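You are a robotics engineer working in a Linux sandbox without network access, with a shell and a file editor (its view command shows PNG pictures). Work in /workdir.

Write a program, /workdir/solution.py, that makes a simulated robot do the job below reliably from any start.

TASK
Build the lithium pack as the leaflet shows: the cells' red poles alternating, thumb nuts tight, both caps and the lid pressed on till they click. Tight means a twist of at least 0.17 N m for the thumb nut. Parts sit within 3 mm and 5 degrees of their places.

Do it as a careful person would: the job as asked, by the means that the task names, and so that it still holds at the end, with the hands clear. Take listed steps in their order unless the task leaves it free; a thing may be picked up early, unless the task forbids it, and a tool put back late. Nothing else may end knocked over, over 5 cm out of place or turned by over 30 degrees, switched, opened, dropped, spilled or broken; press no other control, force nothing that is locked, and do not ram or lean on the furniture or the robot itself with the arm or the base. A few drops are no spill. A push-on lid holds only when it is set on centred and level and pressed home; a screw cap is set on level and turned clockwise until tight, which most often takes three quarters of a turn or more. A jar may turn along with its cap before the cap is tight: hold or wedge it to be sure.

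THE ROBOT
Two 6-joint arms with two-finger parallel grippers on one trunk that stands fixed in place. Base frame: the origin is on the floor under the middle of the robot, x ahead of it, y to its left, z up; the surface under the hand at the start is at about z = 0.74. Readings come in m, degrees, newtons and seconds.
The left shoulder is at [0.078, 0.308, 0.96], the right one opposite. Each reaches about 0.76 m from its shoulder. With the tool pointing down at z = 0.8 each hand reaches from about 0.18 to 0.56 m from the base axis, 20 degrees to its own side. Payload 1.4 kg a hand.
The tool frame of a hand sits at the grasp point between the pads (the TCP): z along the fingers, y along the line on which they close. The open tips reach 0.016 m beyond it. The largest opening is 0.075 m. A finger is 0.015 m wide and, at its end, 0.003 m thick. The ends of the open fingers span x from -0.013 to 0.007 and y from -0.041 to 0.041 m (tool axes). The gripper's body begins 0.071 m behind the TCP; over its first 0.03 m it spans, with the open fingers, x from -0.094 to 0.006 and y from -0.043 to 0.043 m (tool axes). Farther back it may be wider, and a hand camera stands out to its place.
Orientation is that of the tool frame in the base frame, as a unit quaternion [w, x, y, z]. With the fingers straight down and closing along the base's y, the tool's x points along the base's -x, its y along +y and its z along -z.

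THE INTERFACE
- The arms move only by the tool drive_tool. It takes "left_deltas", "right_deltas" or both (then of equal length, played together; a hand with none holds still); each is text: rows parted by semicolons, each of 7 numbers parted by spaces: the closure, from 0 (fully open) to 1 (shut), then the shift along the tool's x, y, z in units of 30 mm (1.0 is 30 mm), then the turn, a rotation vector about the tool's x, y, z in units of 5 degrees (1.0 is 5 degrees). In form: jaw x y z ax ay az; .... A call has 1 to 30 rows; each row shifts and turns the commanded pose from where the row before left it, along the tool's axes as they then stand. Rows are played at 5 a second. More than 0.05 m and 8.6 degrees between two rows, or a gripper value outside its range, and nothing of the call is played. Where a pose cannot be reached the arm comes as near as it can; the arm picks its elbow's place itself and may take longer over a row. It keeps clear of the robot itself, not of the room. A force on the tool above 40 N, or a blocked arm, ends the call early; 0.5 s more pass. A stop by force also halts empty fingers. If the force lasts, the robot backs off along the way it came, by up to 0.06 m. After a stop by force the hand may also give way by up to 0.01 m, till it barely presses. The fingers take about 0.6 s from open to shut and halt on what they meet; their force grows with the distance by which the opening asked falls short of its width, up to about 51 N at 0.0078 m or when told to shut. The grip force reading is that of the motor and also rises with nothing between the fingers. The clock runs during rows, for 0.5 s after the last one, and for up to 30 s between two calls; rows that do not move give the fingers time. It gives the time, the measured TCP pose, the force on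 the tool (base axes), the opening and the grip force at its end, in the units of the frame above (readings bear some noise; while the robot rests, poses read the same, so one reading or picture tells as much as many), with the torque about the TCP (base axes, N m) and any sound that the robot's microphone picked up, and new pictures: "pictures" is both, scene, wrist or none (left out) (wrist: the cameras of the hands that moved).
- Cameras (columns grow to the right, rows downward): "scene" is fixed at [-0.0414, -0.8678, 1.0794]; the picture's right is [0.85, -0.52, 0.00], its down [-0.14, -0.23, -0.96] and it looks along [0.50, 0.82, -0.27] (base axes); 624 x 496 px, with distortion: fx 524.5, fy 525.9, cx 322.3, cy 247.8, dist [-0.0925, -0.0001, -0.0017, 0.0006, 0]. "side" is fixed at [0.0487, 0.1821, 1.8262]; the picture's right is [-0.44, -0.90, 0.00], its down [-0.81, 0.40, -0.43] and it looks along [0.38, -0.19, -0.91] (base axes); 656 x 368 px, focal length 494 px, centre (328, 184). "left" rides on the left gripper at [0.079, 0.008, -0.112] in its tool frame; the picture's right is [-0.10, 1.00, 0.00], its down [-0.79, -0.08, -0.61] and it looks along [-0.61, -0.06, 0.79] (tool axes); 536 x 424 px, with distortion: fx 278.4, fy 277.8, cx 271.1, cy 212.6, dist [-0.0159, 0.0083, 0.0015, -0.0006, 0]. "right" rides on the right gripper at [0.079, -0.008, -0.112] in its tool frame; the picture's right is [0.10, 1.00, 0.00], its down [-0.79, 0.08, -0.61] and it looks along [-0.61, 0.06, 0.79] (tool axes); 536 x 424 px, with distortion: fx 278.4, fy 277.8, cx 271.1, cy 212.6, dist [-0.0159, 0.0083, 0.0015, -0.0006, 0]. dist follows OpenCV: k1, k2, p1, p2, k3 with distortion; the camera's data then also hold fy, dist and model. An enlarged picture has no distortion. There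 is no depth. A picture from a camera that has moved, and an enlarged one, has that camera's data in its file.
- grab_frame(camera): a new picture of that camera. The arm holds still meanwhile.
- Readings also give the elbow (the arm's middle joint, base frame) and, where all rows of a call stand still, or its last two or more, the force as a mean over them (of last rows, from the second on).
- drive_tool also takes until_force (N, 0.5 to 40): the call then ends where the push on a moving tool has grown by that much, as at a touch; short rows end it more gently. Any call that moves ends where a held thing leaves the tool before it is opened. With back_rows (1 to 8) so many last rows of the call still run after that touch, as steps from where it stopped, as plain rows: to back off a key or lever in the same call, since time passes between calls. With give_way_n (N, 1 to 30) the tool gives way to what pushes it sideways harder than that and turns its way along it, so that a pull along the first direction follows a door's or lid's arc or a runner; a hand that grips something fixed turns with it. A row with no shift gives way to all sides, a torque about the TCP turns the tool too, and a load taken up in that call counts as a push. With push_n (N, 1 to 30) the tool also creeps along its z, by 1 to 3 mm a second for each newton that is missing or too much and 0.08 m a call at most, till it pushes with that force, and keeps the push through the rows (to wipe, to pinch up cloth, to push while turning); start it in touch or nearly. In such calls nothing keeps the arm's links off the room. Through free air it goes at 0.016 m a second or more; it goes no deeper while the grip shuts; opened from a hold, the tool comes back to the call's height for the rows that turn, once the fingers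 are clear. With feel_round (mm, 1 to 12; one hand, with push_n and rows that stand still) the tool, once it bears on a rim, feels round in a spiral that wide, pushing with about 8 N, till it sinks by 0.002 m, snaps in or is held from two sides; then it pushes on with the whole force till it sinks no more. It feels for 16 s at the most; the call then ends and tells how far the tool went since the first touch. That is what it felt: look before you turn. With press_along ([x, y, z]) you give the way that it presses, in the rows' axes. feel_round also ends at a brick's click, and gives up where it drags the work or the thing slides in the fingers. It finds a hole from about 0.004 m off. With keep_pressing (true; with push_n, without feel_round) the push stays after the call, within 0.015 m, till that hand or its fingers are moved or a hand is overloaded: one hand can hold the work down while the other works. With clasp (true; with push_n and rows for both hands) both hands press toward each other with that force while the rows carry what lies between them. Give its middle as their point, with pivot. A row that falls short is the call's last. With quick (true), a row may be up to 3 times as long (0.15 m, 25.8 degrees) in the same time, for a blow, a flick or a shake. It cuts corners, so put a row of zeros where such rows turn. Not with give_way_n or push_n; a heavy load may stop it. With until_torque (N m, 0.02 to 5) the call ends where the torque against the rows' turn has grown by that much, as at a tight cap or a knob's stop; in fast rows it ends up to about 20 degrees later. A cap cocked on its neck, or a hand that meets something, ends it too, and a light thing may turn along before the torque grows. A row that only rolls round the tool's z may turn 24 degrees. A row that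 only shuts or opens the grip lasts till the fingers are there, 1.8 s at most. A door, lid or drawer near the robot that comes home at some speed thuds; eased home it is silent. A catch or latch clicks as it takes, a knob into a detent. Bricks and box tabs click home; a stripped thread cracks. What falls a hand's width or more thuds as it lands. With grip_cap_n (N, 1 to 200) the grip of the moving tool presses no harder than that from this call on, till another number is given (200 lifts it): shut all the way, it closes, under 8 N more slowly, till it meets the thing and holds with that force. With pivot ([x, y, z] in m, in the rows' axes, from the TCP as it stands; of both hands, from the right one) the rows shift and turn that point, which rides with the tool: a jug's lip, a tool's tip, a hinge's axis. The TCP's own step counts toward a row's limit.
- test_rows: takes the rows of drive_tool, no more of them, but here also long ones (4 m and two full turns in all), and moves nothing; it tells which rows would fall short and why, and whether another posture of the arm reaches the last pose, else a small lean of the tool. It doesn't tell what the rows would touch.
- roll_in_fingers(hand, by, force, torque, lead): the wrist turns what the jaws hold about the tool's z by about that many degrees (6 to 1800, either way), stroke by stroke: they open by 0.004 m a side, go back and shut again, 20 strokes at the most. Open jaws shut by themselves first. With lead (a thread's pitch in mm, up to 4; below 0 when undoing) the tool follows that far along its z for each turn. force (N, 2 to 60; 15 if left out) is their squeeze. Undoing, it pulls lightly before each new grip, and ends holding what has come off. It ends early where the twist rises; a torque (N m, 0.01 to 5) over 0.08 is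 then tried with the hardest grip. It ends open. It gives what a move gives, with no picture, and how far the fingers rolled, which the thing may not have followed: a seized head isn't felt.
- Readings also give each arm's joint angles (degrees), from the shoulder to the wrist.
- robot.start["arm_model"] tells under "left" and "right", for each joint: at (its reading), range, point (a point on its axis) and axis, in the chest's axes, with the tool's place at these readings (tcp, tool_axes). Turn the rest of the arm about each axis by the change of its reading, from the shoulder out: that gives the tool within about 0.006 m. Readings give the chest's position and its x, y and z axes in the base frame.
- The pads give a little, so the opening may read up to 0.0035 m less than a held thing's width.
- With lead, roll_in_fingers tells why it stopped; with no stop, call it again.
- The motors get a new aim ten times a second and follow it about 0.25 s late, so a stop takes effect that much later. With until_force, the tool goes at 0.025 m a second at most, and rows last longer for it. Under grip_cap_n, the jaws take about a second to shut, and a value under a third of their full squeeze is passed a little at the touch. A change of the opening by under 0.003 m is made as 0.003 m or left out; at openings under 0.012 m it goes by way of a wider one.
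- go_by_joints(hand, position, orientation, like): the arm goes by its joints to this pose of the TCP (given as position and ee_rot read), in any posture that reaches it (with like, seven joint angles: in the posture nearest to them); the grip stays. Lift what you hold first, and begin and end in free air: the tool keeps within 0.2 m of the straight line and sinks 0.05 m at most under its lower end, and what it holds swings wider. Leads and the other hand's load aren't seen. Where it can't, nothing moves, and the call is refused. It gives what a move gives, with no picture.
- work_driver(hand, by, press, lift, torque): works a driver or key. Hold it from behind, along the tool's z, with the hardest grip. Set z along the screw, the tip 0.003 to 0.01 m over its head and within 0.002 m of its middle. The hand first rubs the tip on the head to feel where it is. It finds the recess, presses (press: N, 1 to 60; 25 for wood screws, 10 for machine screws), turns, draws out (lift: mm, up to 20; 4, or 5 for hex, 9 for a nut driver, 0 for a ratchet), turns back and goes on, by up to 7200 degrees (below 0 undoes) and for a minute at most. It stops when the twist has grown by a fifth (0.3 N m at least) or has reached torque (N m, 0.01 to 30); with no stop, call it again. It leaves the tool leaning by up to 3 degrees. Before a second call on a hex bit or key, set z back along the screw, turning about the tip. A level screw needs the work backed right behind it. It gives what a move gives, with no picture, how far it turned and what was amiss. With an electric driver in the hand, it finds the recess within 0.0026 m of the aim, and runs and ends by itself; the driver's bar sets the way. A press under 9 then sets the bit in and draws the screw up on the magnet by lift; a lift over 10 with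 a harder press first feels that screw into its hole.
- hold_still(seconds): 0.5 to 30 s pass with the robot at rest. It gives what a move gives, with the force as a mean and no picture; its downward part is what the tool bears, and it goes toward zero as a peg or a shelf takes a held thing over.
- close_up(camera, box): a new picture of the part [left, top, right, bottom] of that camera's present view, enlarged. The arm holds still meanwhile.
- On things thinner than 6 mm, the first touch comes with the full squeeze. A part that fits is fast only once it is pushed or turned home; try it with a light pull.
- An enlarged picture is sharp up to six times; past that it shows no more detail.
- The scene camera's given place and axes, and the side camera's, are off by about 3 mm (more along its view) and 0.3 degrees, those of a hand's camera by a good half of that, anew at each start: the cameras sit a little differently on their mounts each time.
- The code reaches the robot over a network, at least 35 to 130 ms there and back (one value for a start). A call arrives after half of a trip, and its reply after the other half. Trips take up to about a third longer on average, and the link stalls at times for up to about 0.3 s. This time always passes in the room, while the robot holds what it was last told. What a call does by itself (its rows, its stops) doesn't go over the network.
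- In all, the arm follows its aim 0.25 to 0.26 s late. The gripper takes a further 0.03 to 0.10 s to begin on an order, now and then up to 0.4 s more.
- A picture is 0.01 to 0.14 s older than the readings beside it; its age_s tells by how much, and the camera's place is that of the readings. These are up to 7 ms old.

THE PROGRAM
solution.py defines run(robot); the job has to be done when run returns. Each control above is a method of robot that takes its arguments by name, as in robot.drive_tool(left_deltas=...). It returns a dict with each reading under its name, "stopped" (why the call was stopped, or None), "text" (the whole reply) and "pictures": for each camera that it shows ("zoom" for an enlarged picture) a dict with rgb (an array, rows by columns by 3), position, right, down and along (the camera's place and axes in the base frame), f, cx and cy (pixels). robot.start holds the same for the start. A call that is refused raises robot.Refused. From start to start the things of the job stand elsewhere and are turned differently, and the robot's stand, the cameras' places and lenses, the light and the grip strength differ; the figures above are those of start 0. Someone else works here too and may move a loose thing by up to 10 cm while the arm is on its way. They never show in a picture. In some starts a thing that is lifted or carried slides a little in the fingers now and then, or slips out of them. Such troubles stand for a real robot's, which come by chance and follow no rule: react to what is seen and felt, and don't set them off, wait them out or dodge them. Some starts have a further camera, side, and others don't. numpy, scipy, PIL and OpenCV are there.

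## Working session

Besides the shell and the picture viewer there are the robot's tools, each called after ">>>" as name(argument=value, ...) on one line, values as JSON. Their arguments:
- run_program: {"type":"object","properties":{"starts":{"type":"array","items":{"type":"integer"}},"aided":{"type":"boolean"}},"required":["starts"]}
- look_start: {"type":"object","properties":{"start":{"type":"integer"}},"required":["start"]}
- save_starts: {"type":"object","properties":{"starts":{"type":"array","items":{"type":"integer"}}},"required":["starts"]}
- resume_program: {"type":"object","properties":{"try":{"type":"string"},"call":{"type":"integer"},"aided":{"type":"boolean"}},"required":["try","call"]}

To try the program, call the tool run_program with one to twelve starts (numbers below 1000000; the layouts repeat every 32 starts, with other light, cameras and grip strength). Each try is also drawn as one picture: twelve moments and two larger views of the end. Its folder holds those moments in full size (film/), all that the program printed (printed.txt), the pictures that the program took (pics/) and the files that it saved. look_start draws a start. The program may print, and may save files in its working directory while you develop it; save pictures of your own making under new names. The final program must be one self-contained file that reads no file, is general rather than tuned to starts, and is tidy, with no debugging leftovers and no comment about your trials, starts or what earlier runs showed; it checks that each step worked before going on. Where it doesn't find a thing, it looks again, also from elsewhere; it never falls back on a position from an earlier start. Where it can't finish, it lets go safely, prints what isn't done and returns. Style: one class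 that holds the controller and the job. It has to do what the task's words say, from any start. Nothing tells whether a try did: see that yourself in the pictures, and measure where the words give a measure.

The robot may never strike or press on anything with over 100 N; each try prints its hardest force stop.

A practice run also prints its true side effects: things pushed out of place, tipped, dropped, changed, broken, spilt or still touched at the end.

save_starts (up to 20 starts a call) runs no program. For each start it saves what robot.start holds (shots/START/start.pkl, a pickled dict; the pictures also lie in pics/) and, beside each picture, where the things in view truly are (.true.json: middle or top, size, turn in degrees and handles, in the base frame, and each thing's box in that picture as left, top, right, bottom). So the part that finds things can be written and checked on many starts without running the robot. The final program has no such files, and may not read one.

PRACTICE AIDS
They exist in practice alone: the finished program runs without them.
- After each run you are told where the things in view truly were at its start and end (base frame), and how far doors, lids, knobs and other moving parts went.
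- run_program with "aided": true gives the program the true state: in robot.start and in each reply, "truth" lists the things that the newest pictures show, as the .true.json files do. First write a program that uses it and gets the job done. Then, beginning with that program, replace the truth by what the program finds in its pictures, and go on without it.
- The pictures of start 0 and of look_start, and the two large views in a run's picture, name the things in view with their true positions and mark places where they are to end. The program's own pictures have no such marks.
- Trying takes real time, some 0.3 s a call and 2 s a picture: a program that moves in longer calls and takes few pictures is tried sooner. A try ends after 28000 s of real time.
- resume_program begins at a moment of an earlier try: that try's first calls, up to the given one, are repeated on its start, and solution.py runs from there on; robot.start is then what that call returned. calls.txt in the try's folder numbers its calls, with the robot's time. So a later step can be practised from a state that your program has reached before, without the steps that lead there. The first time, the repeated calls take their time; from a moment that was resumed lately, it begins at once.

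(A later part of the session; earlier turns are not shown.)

```bash
cd /workdir && cat src/40_picture.py src/60_class.py
```

```text
# ---------------------------------------------------------------- pictures

def project(lens, points):
    return points[..., :2] / np.maximum(points[..., 2:], 1e-3) * lens[:2] + lens[2:]


def pick(image, pixels):
    """An image's values at the nearest pixels, and which of them lie inside it."""
    column, row = np.moveaxis(np.rint(np.clip(pixels, -9, 9999)).astype(np.int32), -1, 0)
    height, width = image.shape[:2]
    inside = (column >= 0) & (column < width) & (row >= 0) & (row < height)
    return image[np.clip(row, 0, height - 1), np.clip(column, 0, width - 1)], inside


def render(lens, window, items, scale=1):
    """Casts rays at (shape, pose) items: owner, paint and inverse depth of each pixel of a window."""
    lens, (low, high) = lens * scale, np.ceil(np.multiply(window, scale)).astype(int)
    size = tuple(high - low)[::-1]
    scene = Record(low=low, scale=scale, owner=np.full(size, -1, np.int8), paint=np.zeros(size, np.int8), near=np.zeros(size, np.float32))
    columns, rows = (((np.arange(low[k], high[k]) - lens[2 + k]) / lens[k]).astype(np.float32) for k in (0, 1))
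    for number, (shape, pose) in enumerate(items):
        pixels = np.clip(project(lens, apply(pose, shape.corners)) - low, -1, 9999)
        starts = np.maximum(np.minimum.reduceat(pixels, shape.first).astype(int), 0)
        ends = np.minimum(np.maximum.reduceat(pixels, shape.first).astype(int) + 1, high - low)
        for k in np.flatnonzero((ends > starts).all(1)):
            solid, (x0, y0), (x1, y1) = shape.solids[k], starts[k], ends[k]
            normals = solid.normals @ pose[:3, :3].T
            offsets = solid.offsets + normals @ pose[:3, 3] + 1e-9
            slopes = (normals / offsets[:, None]).astype(np.float32)[..., None, None]
            near = slopes[:, 0] * columns[x0:x1] + (slopes[:, 1] * rows[y0:y1, None] + slopes[:, 2])
            enter, leave = near[offsets < 0].min(0, initial=1e3), near[offsets > 0].max(0, initial=0)
            box = np.s_[y0:y1, x0:x1]
            hit = (enter >= leave) & (enter > scene.near[box])
            scene.near[box][hit], scene.owner[box][hit], scene.paint[box][hit] = enter[hit], number, solid.paint
    return scene


def outline(view, shape, pose, scene, blocked, reach):
    """Points on a shape's visible edges, with their normals in the picture and the paints on both sides.

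    The shape is the scene's first item.  A point is sharp where the paint changes across it."""
    facing = shape.normals @ inv(pose)[:3, 3] > shape.offsets
    left, right = facing[shape.edges[:, 2]], facing[shape.edges[:, 3]]
    crease = (shape.normals[shape.edges[:, 2]] * shape.normals[shape.edges[:, 3]]).sum(1) < 0.85
    edges = shape.edges[(left != right) | (left & crease)]
    pixels = project(view.lens, apply(pose, shape.corners))
    along = pixels[edges[:, 1]] - pixels[edges[:, 0]]
    length = norm(along, axis=1) + 1e-9
    counts = np.clip(np.rint(length / 5), 1, 100).astype(int) * (length > 1)
    which = np.repeat(np.arange(len(edges)), counts)
    share = ((np.arange(len(which)) - np.repeat(np.cumsum(counts) - counts, counts) + 0.5) / counts[which])[:, None]
    points = shape.corners[edges[which, 0]] * (1 - share) + shape.corners[edges[which, 1]] * share
    normals = along[which, ::-1] * [-1, 1] / length[which, None]
    seen = apply(pose, points)
    pixels = project(view.lens, seen)[:, None]
    across = (pixels + SIDES[:, None] * max(1, reach / 8) * normals[:, None]) * scene.scale - scene.low
    beside = pixels * scene.scale - scene.low + [[-1.1], [1.1]] * normals[:, None]
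    paints, inside = pick(scene.paint, across)
    sharp = np.ptp(pick(scene.paint, beside)[0], axis=1) > 0
    keep = (inside.all(1) & (pick(scene.owner, beside)[0] == 0).any(1) & (sharp | (np.ptp(paints[:, 2:6], axis=1) == 0))
            & (pick(scene.near, beside)[0].min(1) * (seen[:, 2] * (1 - 1.5 / scene.scale / view.lens[0]) - 0.4 * MM) < 1)
            & ~pick(blocked, pixels + [[-reach - 1], [0], [reach + 1]] * normals[:, None])[0].any(1))
    return Record(points=points[keep], normals=normals[keep], paints=paints[keep], sharp=sharp[keep])


SIDES = np.array([-4.3, -3.3, -2.3, -1.3, 1.3, 2.3, 3.3, 4.3])
NEARNESS = np.array([0.15, 0.25, 0.3, 0.3])


def find_edges(view, marks, pose, reach):
    """Where the picture's edge lies along each normal (pixels), and whether one was found.

    The paints choose the edge, and the steepest change of colour near it gives its exact place."""
    pixels, normals = project(view.lens, apply(pose, marks.points))[:, None], marks.normals[:, None]
    step = max(1, reach / 8)
    half = int(np.ceil(reach / step))
    profile = pick(view.shades, pixels + np.arange(-half - 4, half + 5)[:, None] * step * normals)[0]
    profile = profile[:, np.arange(2 * half + 1)[:, None] + np.rint(SIDES).astype(int) + 4]
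    likeness = LIKENESS[profile, marks.paints[:, None]]
    inner = np.maximum(marks.paints[:, 3], marks.paints[:, 4])[:, None, None]
    likeness = np.where(marks.paints[:, None] == 0, (likeness + 1 - LIKENESS[profile, inner]) / 2, likeness)
    merit = (likeness[..., :4] @ NEARNESS) * (likeness[..., 4:] @ NEARNESS[::-1]) * (1 - np.linspace(-0.5, 0.5, 2 * half + 1)**2)
    chosen = marks.sharp & (merit.max(1) > 0.25)
    found, shift = chosen | (reach < 4), chosen * (merit.argmax(1) - half) * step
    fine = np.arange(-4, 4.1, 0.5)
    line = pixels + (shift[:, None] + fine * step)[..., None] * normals
    colours = sum(cv2.remap(view.rgb, (line + side * normals[..., ::-1] * [1, -1]).astype(np.float32), None,
                            cv2.INTER_LINEAR, borderMode=cv2.BORDER_REPLICATE) for side in (-1.5, -0.5, 0.5, 1.5)) / 4
    slope, fine = norm(colours[:, 2:] - colours[:, :-2], axis=2), fine[1:-1]
    row, peak = np.arange(len(slope)), (slope * np.exp(-fine**2 / 12))[:, 1:-1].argmax(1) + 1
    for _ in range(2):
        peak = np.clip(peak + np.sign(slope[row, peak + 1] - slope[row, peak - 1]).astype(int)
                       * (slope[row, peak] < np.maximum(slope[row, peak + 1], slope[row, peak - 1])), 1, len(fine) - 2)
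    before, top, after = slope[row, peak - 1], slope[row, peak], slope[row, peak + 1]
    found &= (top >= before) & (top >= after) & (top > np.where(marks.sharp, 9, 4))
    shift = shift + step * (fine[peak] + 0.25 * (before - after) / np.minimum(before - 2 * top + after, -1e-6))
    return shift + (pixels * normals).sum((1, 2)), found


def agreement(view, points, poses, blocked):
    """How many pixels a thing explains at each pose, less those it contradicts, and how many it covers."""
    seen = apply(poses, points[:, :3])
    eyes = -(poses[..., None, :3, 3] @ poses[..., :3, :3])[..., 0, :]
    facing = np.maximum(eyes @ points[:, 3:6].T - (points[:, :3] * points[:, 3:6]).sum(1), 0)
    shade, inside = pick(np.where(blocked, -1, view.shades), project(view.lens, seen))
    area = facing * points[:, 6] * view.lens[0]**2 / np.maximum(seen[..., 2], 0.03)**3
    covered = area * (inside & (shade >= 0))
    return (covered * (LIKENESS[shade, points[:, 7].astype(int)] - 0.4)).sum(-1), covered.sum(-1), area.sum(-1)


def best_step(merit, spread, count=500):
    """The small motion of most merit, by ever narrower random sampling within a covariance."""
    dice = np.random.default_rng(0)
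    values, vectors = np.linalg.eigh(spread)
    basis, best = vectors * np.sqrt(np.maximum(values, 0)), np.zeros((1, 6))
    for width in (1, 0.35, 0.15, 0.07, 0.03):
        tries = np.vstack([best, best[dice.integers(len(best), size=count)] + width * dice.normal(size=(count, 6))])
        scores = merit(tries @ basis.T)
        best, count = tries[np.argsort(-scores + 0.004 * abs(scores) * np.square(tries).sum(1))[:12]], 160
    return basis @ best[0]


# ---------------------------------------------------------------- the controller and the job

ON_TABLE = scatter(0, 0, 0.25, 0.1, 0.1, 0)
OFFSETS, PLAY, SAG, STAND, MOUNT = (slice(k, k + 6) for k in range(0, 30, 6))
ARM_ERRORS = np.r_[np.array([0.3, 0.5, 0.35, 4, 1.3, 3.2, 0.06, 0.08, 0.05, 0.08, 0.08, 0.1, 0, 0.02, 0.05, 0.08, 0.17, 0]) * DEG,
                   np.sqrt(np.diag(scatter(20, 6, 4, 0.17, 0.55, 0.28))), np.sqrt(np.diag(scatter(1.3, 1.3, 2.2, 0.2, 0.2, 0.2)))]
USUAL_SAG, USUAL_STAND = np.array([[0, 0.08, 0.07, 0.7, 1.06, 0], [0, 0, 0, 0, -0.88, 0]]) * DEG
BACKLASH = np.array([0.12, 0, 0, 0, 0.05, 0.02]) * DEG
# Viewpoints of the left hand (x, y, z, yaw, outward tilt); the right hand's are mirrored.
VIEWPOINTS = [(0.25, 0.10, 1.00, -10, -8), (0.33, 0.11, 1.00, -20, 14), (0.34, 0.27, 0.98, -100, 0), (0.38, 0.38, 1.00, 10, 16),
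              (0.33, 0.27, 0.98, 80, 0), (0.25, 0.42, 1.00, 25, -8)]
PARKED = (0.20, 0.50, 1.00, 50, 0)
WIDEST, LIFT, RELAY = 0.075, 0.012, 5
by_cost = attrgetter("cost")


class PackBuilder:
    def __init__(self, robot):
        self.robot = robot
        self.shapes = {kind: assemble(solids) for kind, solids in SOLIDS.items()}
        self.skins = {kind: skin(solids) for kind, solids in SOLIDS.items()}
        self.hands = [self.new_hand(name, number) for number, name in enumerate(("left", "right"))]
        kinds = [kind for kind, count in STOCK.items() for _ in range(count)]
        self.things = [Record(name=f"{kind} {k}", kind=kind, parent=None, pose=np.eye(4), known=False, misses=0,
                              columns=slice(60 + 6 * k, 66 + 6 * k)) for k, kind in enumerate(kinds)]
        self.case, self.rack = self.things[:2]
        self.body = Record(name="body", kind="body", parent=None, pose=np.eye(4))
        self.covariance = np.zeros((60 + 6 * len(kinds),) * 2)
        self.seats = [Record(name=f"{kind} at ({x}, {y})", kind=kind, pose=planar(x * MM, y * MM, z * MM, yaw * DEG),
                             part=None, fast=False, done=False) for kind, x, y, z, yaw in LEAFLET]
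        self.table, self.clicked, self.dice = None, False, np.random.default_rng(0)
        self.doubt_arms()

    def new_hand(self, name, number):
        start = self.robot.start
        points = np.array(start["arm_model"][name]["point"]) + start["chest position"]
        hand = Record(name=name, side=1 - 2 * number, base=np.r_[points[0, :2], points[1, 2]], parent=None, held=None,
                      columns=slice(30 * number, 30 * number + 30), errors=np.zeros(30), lash=np.zeros(6), trim=np.zeros(6), weight=0.0,
                      aim=self.reading(start, name), opening=start[name + "_opening"], jaw=0.0, white=None)
        hand.mount = inv(hand.aim) @ self.picture_pose(start["pictures"][name])
        hand.joints = hand.wanted = joints_for(hand.base, hand.aim)
        return hand

    @staticmethod
    def reading(reply, name):
        return rigid(reply[name + "_position"], Rotation.from_quat(np.roll(reply[name + "_ee_rot"], -1)).as_rotvec())

    @staticmethod
    def picture_pose(picture):
        axes = np.c_[picture["right"], picture["down"], picture["along"]]
        return rigid(picture["position"], Rotation.from_matrix(axes).as_rotvec())

    def of_kind(self, kind):
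        return [thing for thing in self.things if thing.kind == kind]

    # ------------------------------------------------------------ the filter

    def doubt_arms(self):
        """Starts the arms' errors afresh: large in each joint, but small at the tool in a usual pose."""
        self.covariance[:] = 0
        for hand in self.hands:
            hand.errors[:] = 0
            hand.errors[SAG], hand.errors[STAND] = USUAL_SAG, USUAL_STAND
            self.covariance[hand.columns, hand.columns] = np.diag(ARM_ERRORS**2)
            now, hand.joints = hand.joints, joints_for(hand.base, rigid(hand.base + [0.32, 0, -0.1]) @ DOWN)
            self.refresh(hand)
            rows = (adjoint(inv(hand.pose)) @ hand.jacobian)[:3]
            shared = self.covariance @ rows.T
            self.covariance -= shared @ solve(rows @ shared + np.eye(3) * (2 * MM)**2, shared.T)
            self.joints_now(hand, now)

    def loads(self, hand, joints):
        """The torques on the joints from the arm itself, and from what the hand bears."""
        frames = chain(hand.base, joints)
        middle = apply(hand.held.pose, np.array([[0, 0, 0.05]])) if hand.held else np.zeros((1, 3))
        return own_torques(frames), torques(frames, apply(frames[..., 6, :, :], middle)[..., 0, :], hand.weight)

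    def bend(self, hand, joints):
        """By how much the true joint angles exceed their readings."""
        return hand.errors[OFFSETS] + hand.errors[PLAY] + hand.lash + hand.errors[SAG] * sum(self.loads(hand, joints))

    @staticmethod
    def stand(hand):
        return rigid(hand.base) @ motion(hand.errors[STAND]) @ rigid(-hand.base)

    def refresh(self, hand):
        """Works out the true tool and camera poses, and how they depend on the arm's errors."""
        frames = self.stand(hand) @ chain(hand.base, hand.joints + self.bend(hand, hand.joints))
        hand.pose, hand.camera = frames[6], frames[6] @ hand.mount @ motion(hand.errors[MOUNT])
        axes = (frames[:6, :3, :3] @ AXES[..., None])[..., 0]
        screws = np.c_[np.cross(frames[:6, :3, 3], axes), axes].T
        hand.jacobian = np.zeros((6, len(self.covariance)))
        hand.jacobian[:, hand.columns][:, :24] = np.c_[screws, screws, screws * sum(self.loads(hand, hand.joints)),
                                                       adjoint(rigid(hand.base))]

    def joints_now(self, hand, joints):
        """Takes in new joint readings; the play in the joints is the less known the more they moved."""
        moved = abs(joints - hand.joints)
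        kept = np.exp(-moved.sum() / 0.6 - moved / (1.0 * DEG))
        columns = np.arange(len(self.covariance))[hand.columns][PLAY]
        hand.errors[PLAY] *= kept
        self.covariance[columns] *= kept[:, None]
        self.covariance[:, columns] *= kept
        self.covariance[columns, columns] += (1 - kept**2) * ARM_ERRORS[PLAY]**2
        hand.lash = np.clip(hand.lash + hand.joints - joints, -BACKLASH, BACKLASH)
        hand.joints = joints
        self.refresh(hand)

    def world(self, thing):
        return self.world(thing.parent) @ thing.pose if thing.parent else thing.pose

    def jacobian(self, thing):
        """How a thing's place in the world depends on the filter's state."""
        if hasattr(thing, "jacobian"):
            return thing.jacobian
        rows = self.jacobian(thing.parent).copy() if thing.parent else np.zeros((6, len(self.covariance)))
        if thing.columns:
            rows[:, thing.columns] = adjoint(self.world(thing))
        return rows

    def attach(self, thing, parent, pose, spread):
        """Gives a thing a new parent (the table, a hand, the rack or the case) and pose on it."""
        thing.parent, thing.pose, thing.known, thing.misses = parent, pose, True, 0
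        self.covariance[thing.columns] = self.covariance[:, thing.columns] = 0
        self.loosen(thing, spread)

    def hand_over(self, thing, parent, ideal, kept, spread, frame=np.eye(4)):
        """Passes a thing to a new parent.  Seen at a frame on it, only the kept parts of its offset from an ideal pose remain."""
< truncated lines 251-329 >
....c_[apply(pose, points[:, :3]), points[:, 3:6] @ pose[:3, :3].T, points[:, 6:]])
        return np.vstack(parts)

    def marks(self, view, thing, pose, reach):
        """The outline of a thing at a pose, as far as nothing hides it."""
        if thing.kind == "fingers":
            shape, around, blocked = view.gripper, [], np.zeros_like(view.blocked)
            blocked[int(view.lens[3]) + 25:] = True
        else:
            shape, blocked = self.shapes[thing.kind], view.blocked
            around = [(self.shapes[t.kind], pose @ t.pose) for t in self.riders(thing)] + self.items(view, self.others(thing) + [self.body])
        pixels = project(view.lens, apply(pose, shape.corners))
        low, high = np.clip([pixels.min(0) - 7 - reach, pixels.max(0) + 8 + reach], 1, view.whole[1] - 1).astype(int)
        if (high - low).min() < 12:
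            return None
        scene = render(view.lens, (low, high), [(shape, pose)] + around, 2 if view.lens[0] < 500 else 1)
        marks = outline(view, shape, pose, scene, blocked, reach)
        marks.pose = pose
        return marks if marks.sharp.sum() >= 6 else None

    def align(self, view, thing, guess, spread, step, reach):
        """Fits a thing's edges to the picture, starting a small motion away from its guessed pose."""
        marks, size = None, np.diag([1, 1, 1] + [0.7 * norm(np.ptp(self.shapes.get(thing.kind, view.gripper).corners, axis=0))] * 3)
        for reach in [r for r in (16, 10, 6) if r < 1.3 * reach] + [4, 3]:
            pose = guess @ motion(step)
            if marks is None or norm(size @ twist(inv(marks.pose) @ pose)) * view.lens[0] > 2.5 * pose[2, 3] or reach == 4 < marks.reach / 2:
                marks = self.marks(view, thing, pose, reach)
                if marks is None:
                    return None
                marks.reach = reach
            target, found = find_edges(view, marks, pose, reach)
            for _ in range(3):
                pose = guess @ motion(step)
                seen = apply(pose, marks.points)
                error = target - (project(view.lens, seen) * marks.normals).sum(1)
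                slope = marks.normals * view.lens[:2] / seen[:, 2:]
                slope = np.c_[slope, -(slope * seen[:, :2]).sum(1) / seen[:, 2]] @ pose[:3, :3]
                slope = np.c_[slope, np.cross(marks.points, slope)]
                weight = found / (1 + (error * 5 / reach)**2) / (reach / 6)**2 * min(1, 16 / max(found.sum(), 1))
                information = slope.T @ (slope * weight[:, None])
                pull = information @ step + slope.T @ (weight * error)
                step = spread @ solve(np.eye(6) + information @ spread, pull)
        blur = inv(np.eye(6) + information @ scatter(0.1, 0.1, 0.15, 0.15, 0.15, 0.1))
        close = found & (abs(error) < 0.9 + 0.2 * MM * view.lens[0] / seen[:, 2])
        telling = np.square(slope[:, :3] / norm(slope[:, :3], axis=1)[:, None]) * marks.sharp[:, None]
        return Record(pose=guess @ motion(step), information=blur @ information, pull=blur @ pull, count=marks.sharp.sum(),
                      quality=close[marks.sharp].mean(), weakest=((close @ telling + 1) / (telling.sum(0) + 1)).min())

    def hidden(self, view, thing, in_front):
        """The pixels that the gripper and the other things take up (all of them, or just those before the thing)."""
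        others = self.others(thing) + [self.body]
        first = [thing] + self.riders(thing) if in_front else []
        scene = render(view.lens, view.whole, self.items(view, first + others), 0.5)
        taken = self.widen(scene.owner >= len(first), 1).repeat(2, 0).repeat(2, 1)
        return view.blocked | taken[:view.whole[1][1], :view.whole[1][0]]

    def track(self, view, thing):
        """Looks for a known thing where it should be, then round about.  True if seen, None if out of view."""
        guess, rows = self.foresee(view.hand, thing)
        spread, points = rows @ self.covariance @ rows.T, self.surface(thing, self.riders(thing))
        _, covered, whole = agreement(view, points, guess, view.blocked)
        if covered < 0.15 * whole or covered < 60 or guess[2, 3] > 0.7:
            return None
        slack = (scatter(5, 5, 5, 5, 5, 5) if thing.parent in self.hands else
                 scatter(2, 2, 3, 2, 2, 3) if thing.parent else scatter(7, 7, 0, 0, 0, 7))
        slack[5, 5] *= thing.kind not in ROUND
        rim = norm(points[:, :2], axis=1).max()
        best = Record(merit=0.36)
        for added, doubt in ((0 * slack, 0), (slack, 0.12), (9 * slack, 0.2))[:2 + (thing.parent in self.hands)]:
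            wide, step = 3 * spread + 0.015 * slack + added, np.zeros(6)
            reach = 2 * np.sqrt(np.diag(wide) @ np.repeat([1, rim**2], 3) / 2) * view.lens[0] / guess[2, 3]
            if reach > 12:
                hidden = self.hidden(view, thing, True)
                step = best_step(lambda steps: agreement(view, points, guess @ motion(steps), hidden)[0], wide)
            fit = self.align(view, thing, guess, wide, step, min(reach, 9))
            if fit and fit.count >= 10:
                best = max(best, Record(merit=min(fit.weakest, fit.quality - 0.09) - doubt, fit=fit, added=added), key=attrgetter("merit"))
            elif not doubt:
                return None
            if best.merit > 0.5:
                break
        if hasattr(best, "fit"):
            surprise = solve(np.eye(6) + best.fit.information @ spread, best.fit.pull)
            if surprise @ spread @ surprise > 30:
                self.loosen(thing, np.maximum(slack, best.added))
            self.correct(rows, best.fit)
            thing.misses = 0
            view.seen.append(thing)
            return True
        _, covered, whole = agreement(view, points, guess, self.hidden(view, thing, True))
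        return False if covered > 0.5 * whole and guess[2, 3] < 0.5 else None

    def register(self, view):
        """Where the camera's place is in doubt, finds it roughly by all that stands on the table."""
        sights = [(agreement(view, self.skins[t.kind], self.foresee(view.hand, t)[0], view.blocked)[1], t)
                  for t in self.others() if t.parent not in self.hands]
        sights = [t for covered, t in sorted(sights, key=lambda sight: -sight[0]) if covered > 50]
        if len(sights) > 1:
            guess, rows = self.foresee(view.hand, sights[0])
            spread, points = rows @ self.covariance @ rows.T, self.surface(sights[0], sights[1:])
            if np.trace(spread[:3, :3]) > (5 * MM)**2:
                step = best_step(lambda steps: agreement(view, points, guess @ motion(steps), view.blocked)[0], 2 * spread, 700)
                information = inv(scatter(4, 4, 4, 1.5, 1.5, 1.5))
                self.correct(rows, Record(information=information, pull=information @ step))

    def track_fingers(self, view):
        """The open fingers show how the camera sits on the hand."""
        fingers = Record(name="fingers", kind="fingers", parent=view.hand, pose=np.eye(4), columns=None)
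        guess, rows = self.foresee(view.hand, fingers)
        fit = self.align(view, fingers, guess, 3 * rows @ self.covariance @ rows.T, np.zeros(6), 9)
        if fit and fit.quality > 0.5:
            blur = inv(np.eye(6) + fit.information @ scatter(0.8, 0.8, 0.8, 1, 1, 1))
            self.correct(rows, Record(information=blur @ fit.information, pull=blur @ fit.pull))

    def discover(self, view, thing, farthest):
        """Searches the picture's unexplained part for a thing whose place is not known."""
        paint, sign, radius = SIGNS[thing.kind]
        sign, pitch = np.array(sign) * MM, max(4, radius / 5) * MM
        spots = np.stack(np.meshgrid(np.arange(0.13, farthest, pitch), np.arange(-0.72, 0.72, pitch), TABLE + sign[2]), -1)[:, :, 0]
        hidden, points = self.hidden(view, thing, False), self.surface(thing, self.riders(thing))
        seen = apply(inv(view.hand.camera), spots)
        shade, inside = pick(np.where(hidden, -1, view.shades), project(view.lens, seen))
        near = np.any([norm(spots[..., :2] - hand.base[:2], axis=2) < 0.71 for hand in self.hands], 0) & (norm(seen, axis=2) < 0.62)
        likeness = LIKENESS[shade, PAINTS.index(paint)] * (inside & (shade >= 0) & near)
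        patch = np.subtract(*(cv2.GaussianBlur(likeness, (0, 0), radius * MM / pitch * k) for k in (0.5, 1.6)))
        peaks = np.argwhere((patch > 0.15) & (patch == cv2.dilate(patch, np.ones((7, 7)))))
        roam, last = scatter(radius / 2, radius / 2, 0, 0, 0, 0 if thing.kind in ROUND else 120), thing.pose
        for row, column in sorted(peaks, key=lambda peak: -patch[tuple(peak)])[:6]:
            origin = inv(view.hand.camera) @ rigid(spots[row, column])
            step = best_step(lambda steps: agreement(view, points, origin @ motion(steps) @ rigid(-sign), hidden)[0], roam, 900)
            guess = origin @ motion(step) @ rigid(-sign)
            if thing in (self.case, self.rack) and np.cos(heading(view.hand.camera @ guess) - heading(last)) < 0:
                guess = guess @ planar(0, 0, 0, np.pi)
            merit, covered, whole = agreement(view, points, guess, hidden)
            if covered < 0.6 * whole or merit < 0.15 * covered:
                continue
            self.attach(thing, None, view.hand.camera @ guess, scatter(15, 15, 0, 0, 0, 15) + ON_TABLE)
            if thing is self.case:
                self.face_case([view])
            guess, rows = self.foresee(view.hand, thing)
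            fit = self.align(view, thing, guess, rows @ self.covariance @ rows.T, np.zeros(6), 9)
            thing.known = bool(fit and fit.count >= 20 and fit.quality > 0.6 and self.stands_free(view, thing, fit))
            if thing.known:
                self.correct(rows, fit)
                for rider in self.riders(thing):
                    rider.known = True
                view.seen.append(thing)
                return True
        thing.pose = last
        return False

    def stands_free(self, view, thing, fit):
        """A small part has bare table round it, which its drawing on the leaflet has not."""
        if thing.kind not in SMALL:
            return True
        ring = apply(fit.pose @ planar(0, 0, 0, np.arange(40) * 9 * DEG), np.array([[0.016, 0, 0], [0.022, 0, 0]]))
        shade, inside = pick(np.where(self.hidden(view, None, False), -1, view.shades), project(view.lens, ring))
        shade = shade[inside & (shade >= 0)]
        grounds = [0] if self.world(thing)[0, 3] > 0.53 else [0, PAINTS.index("white")]
        return fit.quality > 0.75 and len(shade) > 15 and LIKENESS[shade][:, grounds].max(1).mean() > 0.65

    def study(self, view, things=None, farthest=0.82):
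        """Follows the known things in a picture and searches it for the missing ones."""
        self.prepare(view)
        self.register(view)
        for thing in things or self.things[::-1]:
            if thing.known and self.track(view, thing) is False and not any(rider in view.seen for rider in self.riders(thing)):
                thing.misses += 1
                thing.known = thing.misses < 2 or thing.parent is not None
        for kind in STOCK:
            for thing in self.of_kind(kind):
                if not thing.known and not thing.parent and not self.discover(view, thing, farthest):
                    break
        return view

    def look(self, hand, things=None):
        return self.study(self.take_picture(hand), things)

    def face_case(self, views):
        """Turns the case's model so that its marks lie where the pictures show them; True if they tell."""
        marks = self.skins["case"][self.skins["case"][:, 7] == PAINTS.index("red")]
        votes = np.zeros(2)
        for view in views:
            self.prepare(view)
            both = inv(view.hand.camera) @ self.case.pose @ planar(0, 0, 0, np.array([0, np.pi]))
            votes += agreement(view, marks, both, self.hidden(view, self.case, True))[0]
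        if votes[1] > votes[0] + 15:
            self.case.pose = self.case.pose @ planar(0, 0, 0, np.pi)
            self.covariance[self.case.columns] *= np.tile([-1, -1, 1], 2)[:, None]
            self.covariance[:, self.case.columns] *= np.tile([-1, -1, 1], 2)
        return abs(votes[0] - votes[1]) > 60

    def map_table(self, views):
        """The usable table top: from its near edge, where it gets bright, as far as things stand on it."""
        ahead = np.arange(0.12, 0.4, 0.002)
        spots = np.stack(np.meshgrid(ahead, np.linspace(-0.35, 0.35, 71), TABLE), -1)[:, :, 0]
        sums = np.zeros((2, len(ahead)))
        for view in views:
            self.prepare(view)
            light = (view.raw[..., 1] / view.hand.white[1]) * ~self.hidden(view, None, False)
            light, inside = pick(light, project(view.lens, apply(inv(view.hand.camera), spots)))
            sums += (np.minimum(light, 0.8) * inside).sum(0), (inside & (light > 0)).sum(0)
        light = np.where(sums[1] > 3, sums[0] / (sums[1] + 1e-9), 0.4)
        edge, sideways = ahead[6 + (light[6:] - light[:-6]).argmax()], [self.world(thing)[1, 3] for thing in self.others()]
        self.table = np.array([[max(edge + 0.01, 0.175), min(sideways)], [edge + 0.38, max(sideways)]])

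    def survey(self):
        """Pictures the table from both hands, learns the arms' errors and finds all parts."""
        views = []
        for hand in self.hands:
            self.park(hand)
        for hand in self.hands:
            for viewpoint in VIEWPOINTS:
                self.travel(hand, self.viewpoint(hand, *viewpoint))
                views.append(self.take_picture(hand))
            self.park(hand)
        self.make_out(views)
        return views

    def make_out(self, views):
        now = [hand.joints for hand in self.hands]
        for hand in self.hands:
            pixels = np.vstack([view.raw[:170:4, ::4].reshape(-1, 3) for view in views if view.hand is hand]).astype(float)
            pixels = pixels[pixels[:, 0] > pixels[:, 2]]
            hand.white = np.median(pixels[pixels.sum(1) > np.percentile(pixels.sum(1), 55)], 0)
        for x, spacer in zip((-0.055, 0, 0.055), self.of_kind("spacer")):
            spacer.parent, spacer.pose = self.rack, rigid((x, 0, 0.008))
        for _ in range(2):
            self.doubt_arms()
            for thing in self.things:
                thing.known &= thing.kind not in SMALL
                self.loosen(thing, scatter(0.5, 1, 0.3, 0.3, 0.7, 0.5) if thing.parent else scatter(8, 8, 0, 0, 0, 4) + ON_TABLE)
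            for view in views:
                self.prepare(view)
                self.track_fingers(view)
                self.study(view, farthest=0.56)
        for view in views:
            self.study(view)
        if self.case.known:
            self.face_case(views)
        self.map_table(views)
        for hand, joints in zip(self.hands, now):
            self.joints_now(hand, joints)
```

```bash
cd /workdir && sed -n 122,212p src/60_class.py
```

```text
        """Gives a thing a new parent (the table, a hand, the rack or the case) and pose on it."""
        thing.parent, thing.pose, thing.known, thing.misses = parent, pose, True, 0
        self.covariance[thing.columns] = self.covariance[:, thing.columns] = 0
        self.loosen(thing, spread)

    def hand_over(self, thing, parent, ideal, kept, spread, frame=np.eye(4)):
        """Passes a thing to a new parent.  Seen at a frame on it, only the kept parts of its offset from an ideal pose remain."""
        place = self.world(thing) @ frame
        offset = twist(inv((self.world(parent) if parent else np.eye(4)) @ ideal @ frame) @ place) * kept
        change = np.eye(len(self.covariance))
        change[thing.columns] = (adjoint(frame) @ np.diag(kept) @ adjoint(inv(place))
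                                 @ (self.jacobian(thing) - (self.jacobian(parent) if parent else 0)))
        self.covariance = change @ self.covariance @ change.T
        thing.parent, thing.pose = parent, ideal @ frame @ motion(offset) @ inv(frame)
        self.loosen(thing, adjoint(frame) @ spread @ adjoint(frame).T)

    def loosen(self, thing, spread):
        free = np.r_[np.ones(5), thing.kind not in ROUND]
        self.covariance[thing.columns, thing.columns] += spread * np.outer(free, free)

    def foresee(self, hand, thing):
        """A thing's pose in the camera, with its dependence on the state."""
        rows = self.jacobian(thing) - hand.jacobian
        rows[:, hand.columns][:, MOUNT] -= adjoint(hand.camera)
        return inv(hand.camera) @ self.world(thing), adjoint(inv(self.world(thing))) @ rows

    def correct(self, rows, fit):
        """Updates the whole state by one thing's fit."""
        shared = self.covariance @ rows.T
        gain = shared @ inv(np.eye(6) + fit.information @ rows @ shared)
        change = gain @ fit.pull
        self.covariance -= gain @ fit.information @ shared.T
        self.covariance = (self.covariance + self.covariance.T) / 2
        for thing in self.things:
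            thing.pose = thing.pose @ motion(change[thing.columns])
        for hand in self.hands:
            hand.errors += change[hand.columns]
            self.refresh(hand)

    # ------------------------------------------------------------ seeing

    def take_picture(self, hand, box=None):
        if box is None:
            picture = self.robot.grab_frame(camera=hand.name)["pictures"][hand.name]
        else:
            picture = self.robot.close_up(camera=hand.name, box=[int(v) for v in box])["pictures"]["zoom"]
        return self.develop(hand, picture)

    def develop(self, hand, picture):
        rgb, lens = picture["rgb"], np.array([picture["f"], picture.get("fy", picture["f"]), picture["cx"] - 0.5, picture["cy"] - 0.5])
        if "dist" in picture:
            matrix = np.array([[lens[0], 0, lens[2]], [0, lens[1], lens[3]], [0, 0, 1]])
            rgb = cv2.undistort(rgb, matrix, np.array(picture["dist"], float))
        return Record(hand=hand, lens=lens, rgb=rgb.astype(np.float32), raw=rgb, opening=hand.opening, seen=[],
                      whole=(np.zeros(2, int), np.array(rgb.shape[1::-1])),
                      joints=joints_for(hand.base, self.picture_pose(picture) @ inv(hand.mount)))

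    def prepare(self, view):
        """Sorts a picture's colours and masks out the gripper."""
        hand = view.hand
        self.joints_now(hand, view.joints)
        view.shades = shades(view.raw, hand.white)
        view.gripper = assemble(gripper_solids(view.opening))
        items = [(view.gripper, inv(hand.camera) @ hand.pose)] + self.items(view, [hand.held] if hand.held else [])
        view.blocked = self.widen(render(view.lens, view.whole, items).owner == 0, 3 + view.lens[0] / 280)

    @staticmethod
    def widen(mask, pixels):
        return cv2.dilate(mask.astype(np.uint8), np.ones((2 * int(pixels) + 1,) * 2, np.uint8)) > 0

    def items(self, view, things):
        return [(self.shapes[thing.kind], inv(view.hand.camera) @ self.world(thing)) for thing in things]

    def others(self, thing=None):
        """The known things but for this one and what rides on it."""
        return [t for t in self.things if t.known and t is not thing and (thing is None or t.parent is not thing)]

    def riders(self, thing):
        return [t for t in self.things if t.parent is thing]

    def surface(self, thing, company):
        """The skin of a thing together with that of others, in its axes."""
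        parts = [self.skins[thing.kind]]
        for other in company:
            points, pose = self.skins[other.kind], inv(self.world(thing)) @ self.world(other)
            parts.append(np.c_[apply(pose, points[:, :3]), points[:, 3:6] @ pose[:3, :3].T, points[:, 6:]])
        return np.vstack(parts)

    def marks(self, view, thing, pose, reach):
        """The outline of a thing at a pose, as far as nothing hides it."""
        if thing.kind == "fingers":
```

```bash
cd /workdir && cat src/70_motion.py src/75_plan.py
```

```text
    # ------------------------------------------------------------ moving

    @staticmethod
    def viewpoint(hand, x, y, z, yaw, tilt):
        return planar(x, y * hand.side, z, yaw * DEG * hand.side) @ rigid(turn=-tilt * DEG * Y) @ DOWN

    def reach(self, hand, poses):
        """The joint readings at which the tool truly has these poses."""
        joints = joints_for(hand.base, inv(self.stand(hand)) @ poses)
        return joints - self.bend(hand, joints - hand.errors[OFFSETS])

    def tool_at(self, hand, joints):
        return self.stand(hand) @ chain(hand.base, joints + self.bend(hand, joints))[..., 6, :, :]

    def note(self, hand, reply):
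        hand.opening = reply[hand.name + "_opening"]
        self.clicked |= any(sound in str(reply.get("heard")) for sound in ("snap", "click"))
        self.joints_now(hand, joints_for(hand.base, self.reading(reply, hand.name)))
        return reply

    def drive(self, hand, steps, **options):
        """Plays small motions of the commanded pose as rows."""
        units = np.repeat([30 * MM, 5 * DEG], 3)
        for first in range(0, len(steps), 30):
            rows = ";".join(" ".join(f"{v:.5f}" for v in [hand.jaw, *(step / units)]) for step in steps[first:first + 30])
            reply = self.note(hand, self.robot.drive_tool(**{hand.name + "_deltas": rows}, **options))
            if reply["stopped"]:
                hand.aim, hand.wanted, hand.trim = self.reading(reply, hand.name), hand.joints, np.zeros(6)
                if options:
                    break
                raise RuntimeError(reply["stopped"])
            for step in steps[first:first + 30]:
                hand.aim = hand.aim @ motion(step)
        return reply

    def follow(self, hand, path, pace=0.04, **options):
        """Moves through joint angles at so many metres a row, aiming off by what load and friction hold the soft joints back."""
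        path = np.atleast_2d(path)
        aims = np.clip(path + hand.trim - self.loads(hand, path)[1] / STIFFNESS, *(LIMITS + [[-3 * DEG], [3 * DEG]] * SOFT_ENDS))
        pace = np.broadcast_to(pace, len(path))
        fine = self.between(np.c_[np.vstack([joints_for(hand.base, hand.aim), aims]), np.r_[pace[0], pace]], 2 * DEG)
        poses = chain(hand.base, fine)[:, 6]
        turns = Rotation.from_matrix((inv(poses[:-1]) @ poses[1:])[:, :3, :3]).magnitude()
        rows = np.r_[0, np.cumsum(np.maximum(norm(np.diff(poses[:, :3, 3], axis=0), axis=1) / fine[1:, 6], turns / (8.2 * DEG)) + 1e-9)]
        share = np.linspace(0, 1, int(1.25 * rows[-1]) + 2)[1:]
        share -= 0.24 * np.sin(2 * np.pi * share) / (2 * np.pi)
        poses = chain(hand.base, np.stack([np.interp(share * rows[-1], rows, column) for column in fine.T], 1))[:, 6]
        hand.wanted = path[-1]
        return self.drive(hand, [twist(step) for step in inv(np.r_[[hand.aim], poses[:-1]]) @ poses], **options)

    @staticmethod
    def between(corners, gap):
        """A line through joint angles, filled in."""
        return np.vstack([corners[:1]] + [np.linspace(a, b, int(abs(b - a).max() / gap) + 2)[1:] for a, b in zip(corners, corners[1:])])

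    def clearance(self, tools, balls, skip=(), extra=()):
        """The least gap round balls that ride on the tool, at each of its poses."""
        points = apply(tools, balls[:, :3])
        gaps = points[..., 2] - TABLE
        low, high = points.min((0, 1)) - 0.06, points.max((0, 1)) + 0.06
        for thing in self.others() + [self.body, *extra]:
            for dx, dy, z0, z1, x, y in BOXES[thing.kind] * (thing not in skip and thing.parent not in self.hands):
                pose, half = self.world(thing) @ rigid(np.array([x, y, (z0 + z1) / 2]) * MM), np.array([dx, dy, z1 - z0]) * MM / 2
                extent = abs(pose[:3, :3]) @ half
                if (pose[:3, 3] + extent > low).all() and (pose[:3, 3] - extent < high).all():
                    out = abs((points - pose[:3, 3]) @ pose[:3, :3]) - half
                    gaps = np.minimum(gaps, norm(np.maximum(out, 0), axis=-1) + np.minimum(out.max(-1), 0))
        return (gaps - balls[:, 3]).min(-1)

    def route(self, hand, goal):
        """A clear way to the goal's joint angles, straight or over or round things, with the room along it."""
        ends, dice = np.array([hand.wanted, goal]), np.random.default_rng(0)
        balls, tools = hand_balls(hand.opening), self.tool_at(hand, ends)
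        if hand.held:
            balls = np.vstack([balls, np.pad(apply(hand.held.pose, box_points(BOXES[hand.held.kind])), ((0, 0), (0, 1)))])
        room = self.clearance(tools, balls)
        inward = (hand.base - tools[:, :3, 3]) * [1, 1, 0]
        inward /= norm(inward, axis=1)[:, None]
        detours = [up * Z + back * inward for up, back in sorted(product((0, 0.02, 0.04, 0.07, 0.1, 0.14, 0.19), (0, 0.05, 0.1)), key=sum)]
        detours += [dice.normal(0.06 * Z, 0.05, (2, 3)) for _ in range(40)]
        ways = []
        for detour in detours:
            vias = np.clip(self.reach(hand, rigid(detour) @ tools), *(LIMITS + [[3 * DEG], [-3 * DEG]]))
            path = self.between([ends[0], *vias, ends[1]], 1.5 * DEG)
            poses = self.tool_at(hand, path)
            away, gaps = norm(poses[:, None, :3, 3] - tools[:, :3, 3], axis=2), self.clearance(poses, balls)
            aside = norm(poses[:, None, :2, 3] - tools[:, :2, 3], axis=2)
            if (gaps > min(0.008, room.min() - 0.006)).all():
                ways.append(Record(path=path, gaps=gaps, cost=(np.minimum(0.028, (room - 0.003 + 0.1 * away + 0.3 * aside).min(1)) - gaps).max()))
                if ways[-1].cost < 0:
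                    break
        if not ways:
            raise RuntimeError(f"no clear way for the {hand.name} hand")
        return min(ways, key=by_cost)

    def travel(self, hand, pose):
        """Goes through free air, slowly where things are near.  There the arm also shows how far off the reckoned command is."""
        way = self.route(hand, np.clip(self.reach(hand, pose), *(LIMITS + [[DEG], [-DEG]])))
        hand.trim = np.zeros(6)
        self.follow(hand, way.path, np.clip(0.6 * way.gaps, 0.014, 0.03 if hand.held else 0.045))
        drift = twist(inv(chain(hand.base, hand.wanted)[6]) @ chain(hand.base, hand.joints)[6])
        if not hand.held:
            hand.aim = hand.aim @ motion(drift * (1 if norm(drift[:3]) > 0.007 else 0.25))
            hand.wanted = hand.joints

    def above(self, hand, pose, height):
        """A pose raised by a height, or as far as the arm reaches."""
        poses = rigid(np.linspace(0, height, 12)[:, None] * Z) @ pose
        return poses[np.r_[leeway(self.reach(hand, poses[1:])) > 2 * DEG, False].argmin()]

    def glide(self, hand, pose, pace=0.012):
        """Goes straight to a pose."""
        start = self.tool_at(hand, hand.wanted)
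        shares = np.linspace(0, 1, int(norm((pose - start)[:3, 3]) / 0.008) + 2)[1:]
        path = np.clip(self.reach(hand, blend(start, pose, shares)), *LIMITS)
        return self.follow(hand, path, pace)

    @staticmethod
    def near(hand, pose, slack, point):
        """Whether a frame on the tool lies within slack of where it would with the tool at a pose."""
        shift, turn = (hand.pose @ point - pose @ point)[:3, 3], twist(inv(pose) @ hand.pose)[3:]
        return norm(shift[:2]) < slack and abs(shift[2]) < slack + MM and norm(turn) < 0.6 * DEG + slack / 0.15

    def settle(self, hand, pose, slack, point=np.eye(4), strain=2.5 * DEG):
        """Nudges the tool towards a pose until it is near."""
        for _ in range(5):
            if self.near(hand, pose, slack, point):
                return
            hand.trim = np.clip(hand.trim + 0.7 * (hand.wanted - hand.joints), -strain, strain)
            self.glide(hand, pose)

    def bear(self, hand, weight):
        """Stays in place while the hand takes up a weight, or presses down with a negative one."""
        hand.weight = weight
        return self.follow(hand, hand.wanted, 0.01)

    def relax(self, hand):
        """Takes the strain out of the arm where it is."""
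        hand.wanted, hand.trim = hand.joints, np.zeros(6)
        self.bear(hand, 0.0)

    def set_jaws(self, hand, opening):
        hand.jaw = float(np.clip(1 - opening / WIDEST, 0, 1))
        return self.drive(hand, np.zeros((1, 6)))

    def park(self, hand):
        pose = self.viewpoint(hand, *PARKED)
        if norm(hand.pose[:3, 3] - pose[:3, 3]) > 0.03:
            self.travel(hand, pose)

    def employ(self, hand):
        """Gets the other hand out of this one's way."""
        self.park(self.hands[hand is self.hands[0]])

    # ------------------------------------------------------------ planning

    def ease(self, hand, kind, poses, seated=False):
        """The cost of each turn and grasp on a kind at each pose; infinite where the arm cannot lift it there."""
        grip = GRIPS[kind]
        tools = poses[..., None, None, :, :] @ grip.turns[:, None] @ grip.poses
        outward = (tools[..., :3, 3] - hand.base) * [1, 1, 0]
        outward *= (4 + grip.weight / 2) * MM / norm(outward, axis=-1, keepdims=True)
        joints = [self.reach(hand, rigid(outward + up * Z) @ tools) for up in (0, grip.rise if seated else grip.bite + LIFT)]
        spare = np.minimum(*map(leeway, joints))
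        if kind == "nut" and seated:
            for turn in (-45, 45):
                spare = np.minimum(spare, leeway(self.reach(hand, rigid(outward) @ tools @ rigid(turn=turn * DEG * Z)))) * (grip.tilts == 0)
        stretch = np.maximum(0, -joints[1][..., 2] / (15 * DEG) - 2.4)
        costs = grip.costs + (grip.tilts / (20 if seated else 30))**(4 if seated else 2) + 2 * np.maximum(0, 1 - spare / (12 * DEG)) + stretch**2
        return np.where(spare > 2 * DEG, costs, np.inf)

    def options(self, hand, thing, pose, seated=False, wide=False, skip=(), extra=()):
        """Like ease, for one pose, and with what stands round it."""
        grip, costs = GRIPS[thing.kind], self.ease(hand, thing.kind, pose, seated)
        for width in set(grip.widths):
            turn, grasp = np.nonzero(np.isfinite(costs) & (grip.widths == width))
            if len(turn):
                gaps, sight = (self.clearance(pose @ grip.turns[turn] @ grip.poses[grasp], balls, (thing, *skip), extra)
                               for balls in (hand_balls(WIDEST if wide else width + 2 * grip.gap), SIGHT))
                costs[turn, grasp] += np.where(gaps > (0 if seated else 2 * MM), 3 * np.maximum(0, 1 - gaps / 0.008) + 8 * (sight < 0), np.inf)
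        return costs

    def takes(self, thing, skip=(), extra=()):
        """Each hand's costs of taking a thing, with the least skew that brings it into reach."""
        grip = GRIPS[thing.kind]
        if thing.parent in self.hands:
            return [np.where((hand is thing.parent) & (np.arange(len(grip.grasps)) == thing.grasp), 0, np.inf)[None] for hand in self.hands], np.eye(4)
        found = []
        for skew in grip.skews if thing.parent is None else grip.skews[:1]:
            costs = [self.options(hand, thing, self.world(thing) @ skew, thing.parent is self.case, len(found) > 0, skip, extra) for hand in self.hands]
            found.append((np.min(costs) + 20 * norm(twist(skew)[3:] * [2, 2, 1]), costs, skew))
            if np.isfinite(found[0][0]):
                break
        return min(found, key=lambda option: option[0])[1:]

    def goal(self, seat):
        """A seat's pose in the case; small parts go where the cells' studs really are."""
        if seat.kind not in SMALL:
            return seat.pose
        studs = np.vstack([apply(other.part.pose, STUDS) for other in self.seats if other.kind == "cell"])
        holes = apply(seat.pose, np.outer((-0.025, 0.025) if seat.kind == "bar" else (0,), X))
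        studs = studs[norm(holes[:, None] - studs, axis=2).argmin(1)]
        x, y, _ = studs[-1] - studs[0]
        return planar(*studs.mean(0)[:2], seat.pose[2, 3], np.arctan2(y, x))

    @staticmethod
    def transfer(hand, thing, takes, puts, spot=None, skew=np.eye(4)):
        """The cheapest way of carrying a thing in one grasp, from the costs of taking and of putting it."""
        grip, costs = GRIPS[thing.kind], takes.min(0) + puts.min(0)
        grasp = costs.argmin()
        take, put = (grip.turns[end[:, grasp].argmin()] @ grip.poses[grasp] for end in (takes, puts))
        return Record(cost=costs[grasp], hand=hand, thing=thing, spot=spot, skew=skew, grasp=grasp, take=take, put=put)

    def on_table(self, kind, poses):
        extent = abs(poses[..., :2, :2]) @ footprint(kind)
        return ((poses[..., :2, 3] - extent > self.table[0]) & (poses[..., :2, 3] + extent < self.table[1])).all(-1)

    def relay(self, thing, onward=None, keep_off=()):
        """A transfer to a free spot on the table from which the thing can be taken on (at the onward costs, by hand)."""
        grip, dice, start = GRIPS[thing.kind], self.dice, self.world(thing)
        spots = planar(*dice.uniform(*self.table, (20000, 2)).T, TABLE, dice.uniform(-np.pi, np.pi, 20000))
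        spots = spots[self.on_table(thing.kind, spots)]
        for other in self.others(thing):
            spots = spots[apart(thing.kind, spots, other.kind, self.world(other)) > (0.065 if other is self.case else 0.022)]
        for kind, pose, margin in keep_off:
            spots = spots[apart(thing.kind, spots, kind, pose) > margin]
        spots = spots[:20000 // len(grip.turns) // len(grip.grasps)]
        onward = onward or [np.zeros((1, len(grip.grasps)))] * 2
        takes, skew = self.takes(thing)
        if np.isinf(takes).all():
            return Record(cost=np.inf)
        easy = [self.ease(hand, thing.kind, spots).min(1) for hand in self.hands]
        first, second = (np.min([(there + costs.min(0)).min(1) for there, costs in zip(easy, ends)], 0) for ends in (takes, onward))
        costs, moves = first + second + 8 * norm(spots[:, :3, 3] - start[:3, 3], axis=1), []
        for k in costs.argsort()[:min(12, np.isfinite(costs).sum())]:
            there = [self.options(hand, thing, spots[k]) for hand in self.hands]
            moves.append(min((self.transfer(hand, thing, *ends, spots[k], skew) for hand, *ends in zip(self.hands, takes, there)), key=by_cost))
            moves[-1].cost += RELAY + min((a.min(0) + b.min(0)).min() for a, b in zip(there, onward)) + costs[k] - first[k] - second[k]
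        return min(moves, key=by_cost, default=Record(cost=np.inf))

    def loose(self, kind=None):
        return [t for t in self.others() if t.kind in GRIPS and t is not self.case and kind in (None, t.kind)
                and not any(seat.part is t and seat.done for seat in self.seats)]

    def plan(self, seat):
        """The next transfer towards filling a seat: straight to it, by way of the table, or of a thing that is in the way."""
        parts = [seat.part] if seat.part else self.loose(seat.kind)
        if not parts:
            return None
        puts = [self.options(hand, parts[0], self.case.pose @ self.goal(seat), True) for hand in self.hands]
        moves = [self.transfer(hand, part, self.options(hand, part, self.world(part), part.parent is self.case), put)
                 for part in parts for hand, put in zip(self.hands, puts)]
        if seat.part:
            return min((move for move in moves if np.isfinite(move.cost)), key=by_cost, default=None)
        if min(map(by_cost, moves)) > RELAY + 5:
            moves += [self.relay(part, puts) for part in parts]
        for part, other in product(parts, self.loose()):
            if np.isinf(min(map(by_cost, moves))) and other.parent is None and other is not part and np.isfinite(self.takes(part, [other])[0]).any():
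                start = self.world(part)
                inward = min((hand.base * [1, 1, 0] - start[:3, 3] * [1, 1, 0] for hand in self.hands), key=norm)
                moves.append(self.relay(other, keep_off=[(part.kind, rigid(share * inward) @ start, 0.08) for share in (0, 0.15, 0.3)]))
        best = min(moves, key=by_cost)
        return best if np.isfinite(best.cost) else None

    def convenience(self, poses, margin):
        """What it costs to build the pack with the case at each of these poses, or by a margin farther off."""
        total, radii, left = 0, np.arange(0.15, 0.72, 0.0075), self.hands[0]
        for kind in dict.fromkeys(seat.kind for seat in self.seats if not seat.done):
            seats, yaws = [seat for seat in self.seats if seat.kind == kind], np.arange(0, 360 / len(GRIPS[kind].turns), 7.5) * DEG
            grid = planar(left.base[0] + radii[:, None], left.base[1], TABLE + seats[0].pose[2, 3], yaws + 0 * radii[:, None])
            table = np.minimum(self.ease(left, kind, grid, True).min((2, 3)), 100)
            far = [np.mean([np.isinf(self.ease(hand, kind, self.world(part))).all() for part in self.loose(kind)] or [0]) for hand in self.hands]
            for seat in seats:
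                goals, costs = poses @ seat.pose, []
                for hand, share in zip(self.hands, far):
                    x, y = (goals[:, :2, 3] - hand.base[:2]).T
                    rows = np.minimum(np.searchsorted(radii, np.hypot(x, y) + margin), len(radii) - 1)
                    columns = (heading(goals) - np.arctan2(y, x)) // (7.5 * DEG) + [[0], [1]]
                    costs.append(table[rows, columns.astype(int) % len(yaws)].max(0) + RELAY * share)
                total += np.min(costs, 0) * (not seat.done)
        return total

    def plan_case(self):
        """A slide of the case to where the hands reach all its seats, with what stands in its way; None if it may stay."""
        start, shares = self.case.pose, np.linspace(0, 1, 9)
        steps = np.array(list(product(np.arange(-14, 5) * 0.015, np.arange(-20, 21) * 0.015, np.arange(-12, 13) * 7.5 * DEG)))
        poses = planar(*(start[:2, 3] + steps[:, :2]).T, start[2, 3], heading(start) + steps[:, 2])
        fitting = self.on_table("case", poses) & steps.any(1)
        steps, poses = steps[fitting], poses[fitting]
        stay, *costs = self.convenience(np.r_[[start], poses], np.r_[0.002, np.full(len(poses), 0.010)])
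        costs = np.array(costs) + 2 * RELAY + 60 * norm(steps[:, :2], axis=1) + 6 * abs(steps[:, 2])
        ways = np.array([start[0, 3], start[1, 3], heading(start)]) + steps[:, None] * shares[:, None]
        ways = planar(ways[..., 0], ways[..., 1], start[2, 3], ways[..., 2])
        standing = [thing for thing in self.others(self.case) if thing.parent is None]
        gaps = np.array([apart("case", ways, thing.kind, thing.pose) for thing in standing])
        blocking = (gaps[..., 1:] < np.minimum(0.015, gaps[..., :1] - MM)).any(2) | (gaps[..., -1] < np.minimum(0.025, gaps[..., 0] - MM))
        costs += np.array([{"rack": 1000, "lid": 2 * RELAY}.get(thing.kind, RELAY) for thing in standing]) @ blocking
        takes = [self.options(hand, self.case, start) for hand in self.hands]
        for k in costs.argsort()[:min(200, (costs < stay).sum())]:
            along = [take + self.ease(hand, "case", ways[k]).max(0) for hand, take in zip(self.hands, takes)]
            move = min((self.transfer(hand, self.case, both, both, ways[k]) for hand, both in zip(self.hands, along)), key=by_cost)
            if np.isfinite(move.cost):
                move.blockers = [thing for thing, blocks in zip(standing, blocking[:, k]) if blocks]
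                return move
        return None
```

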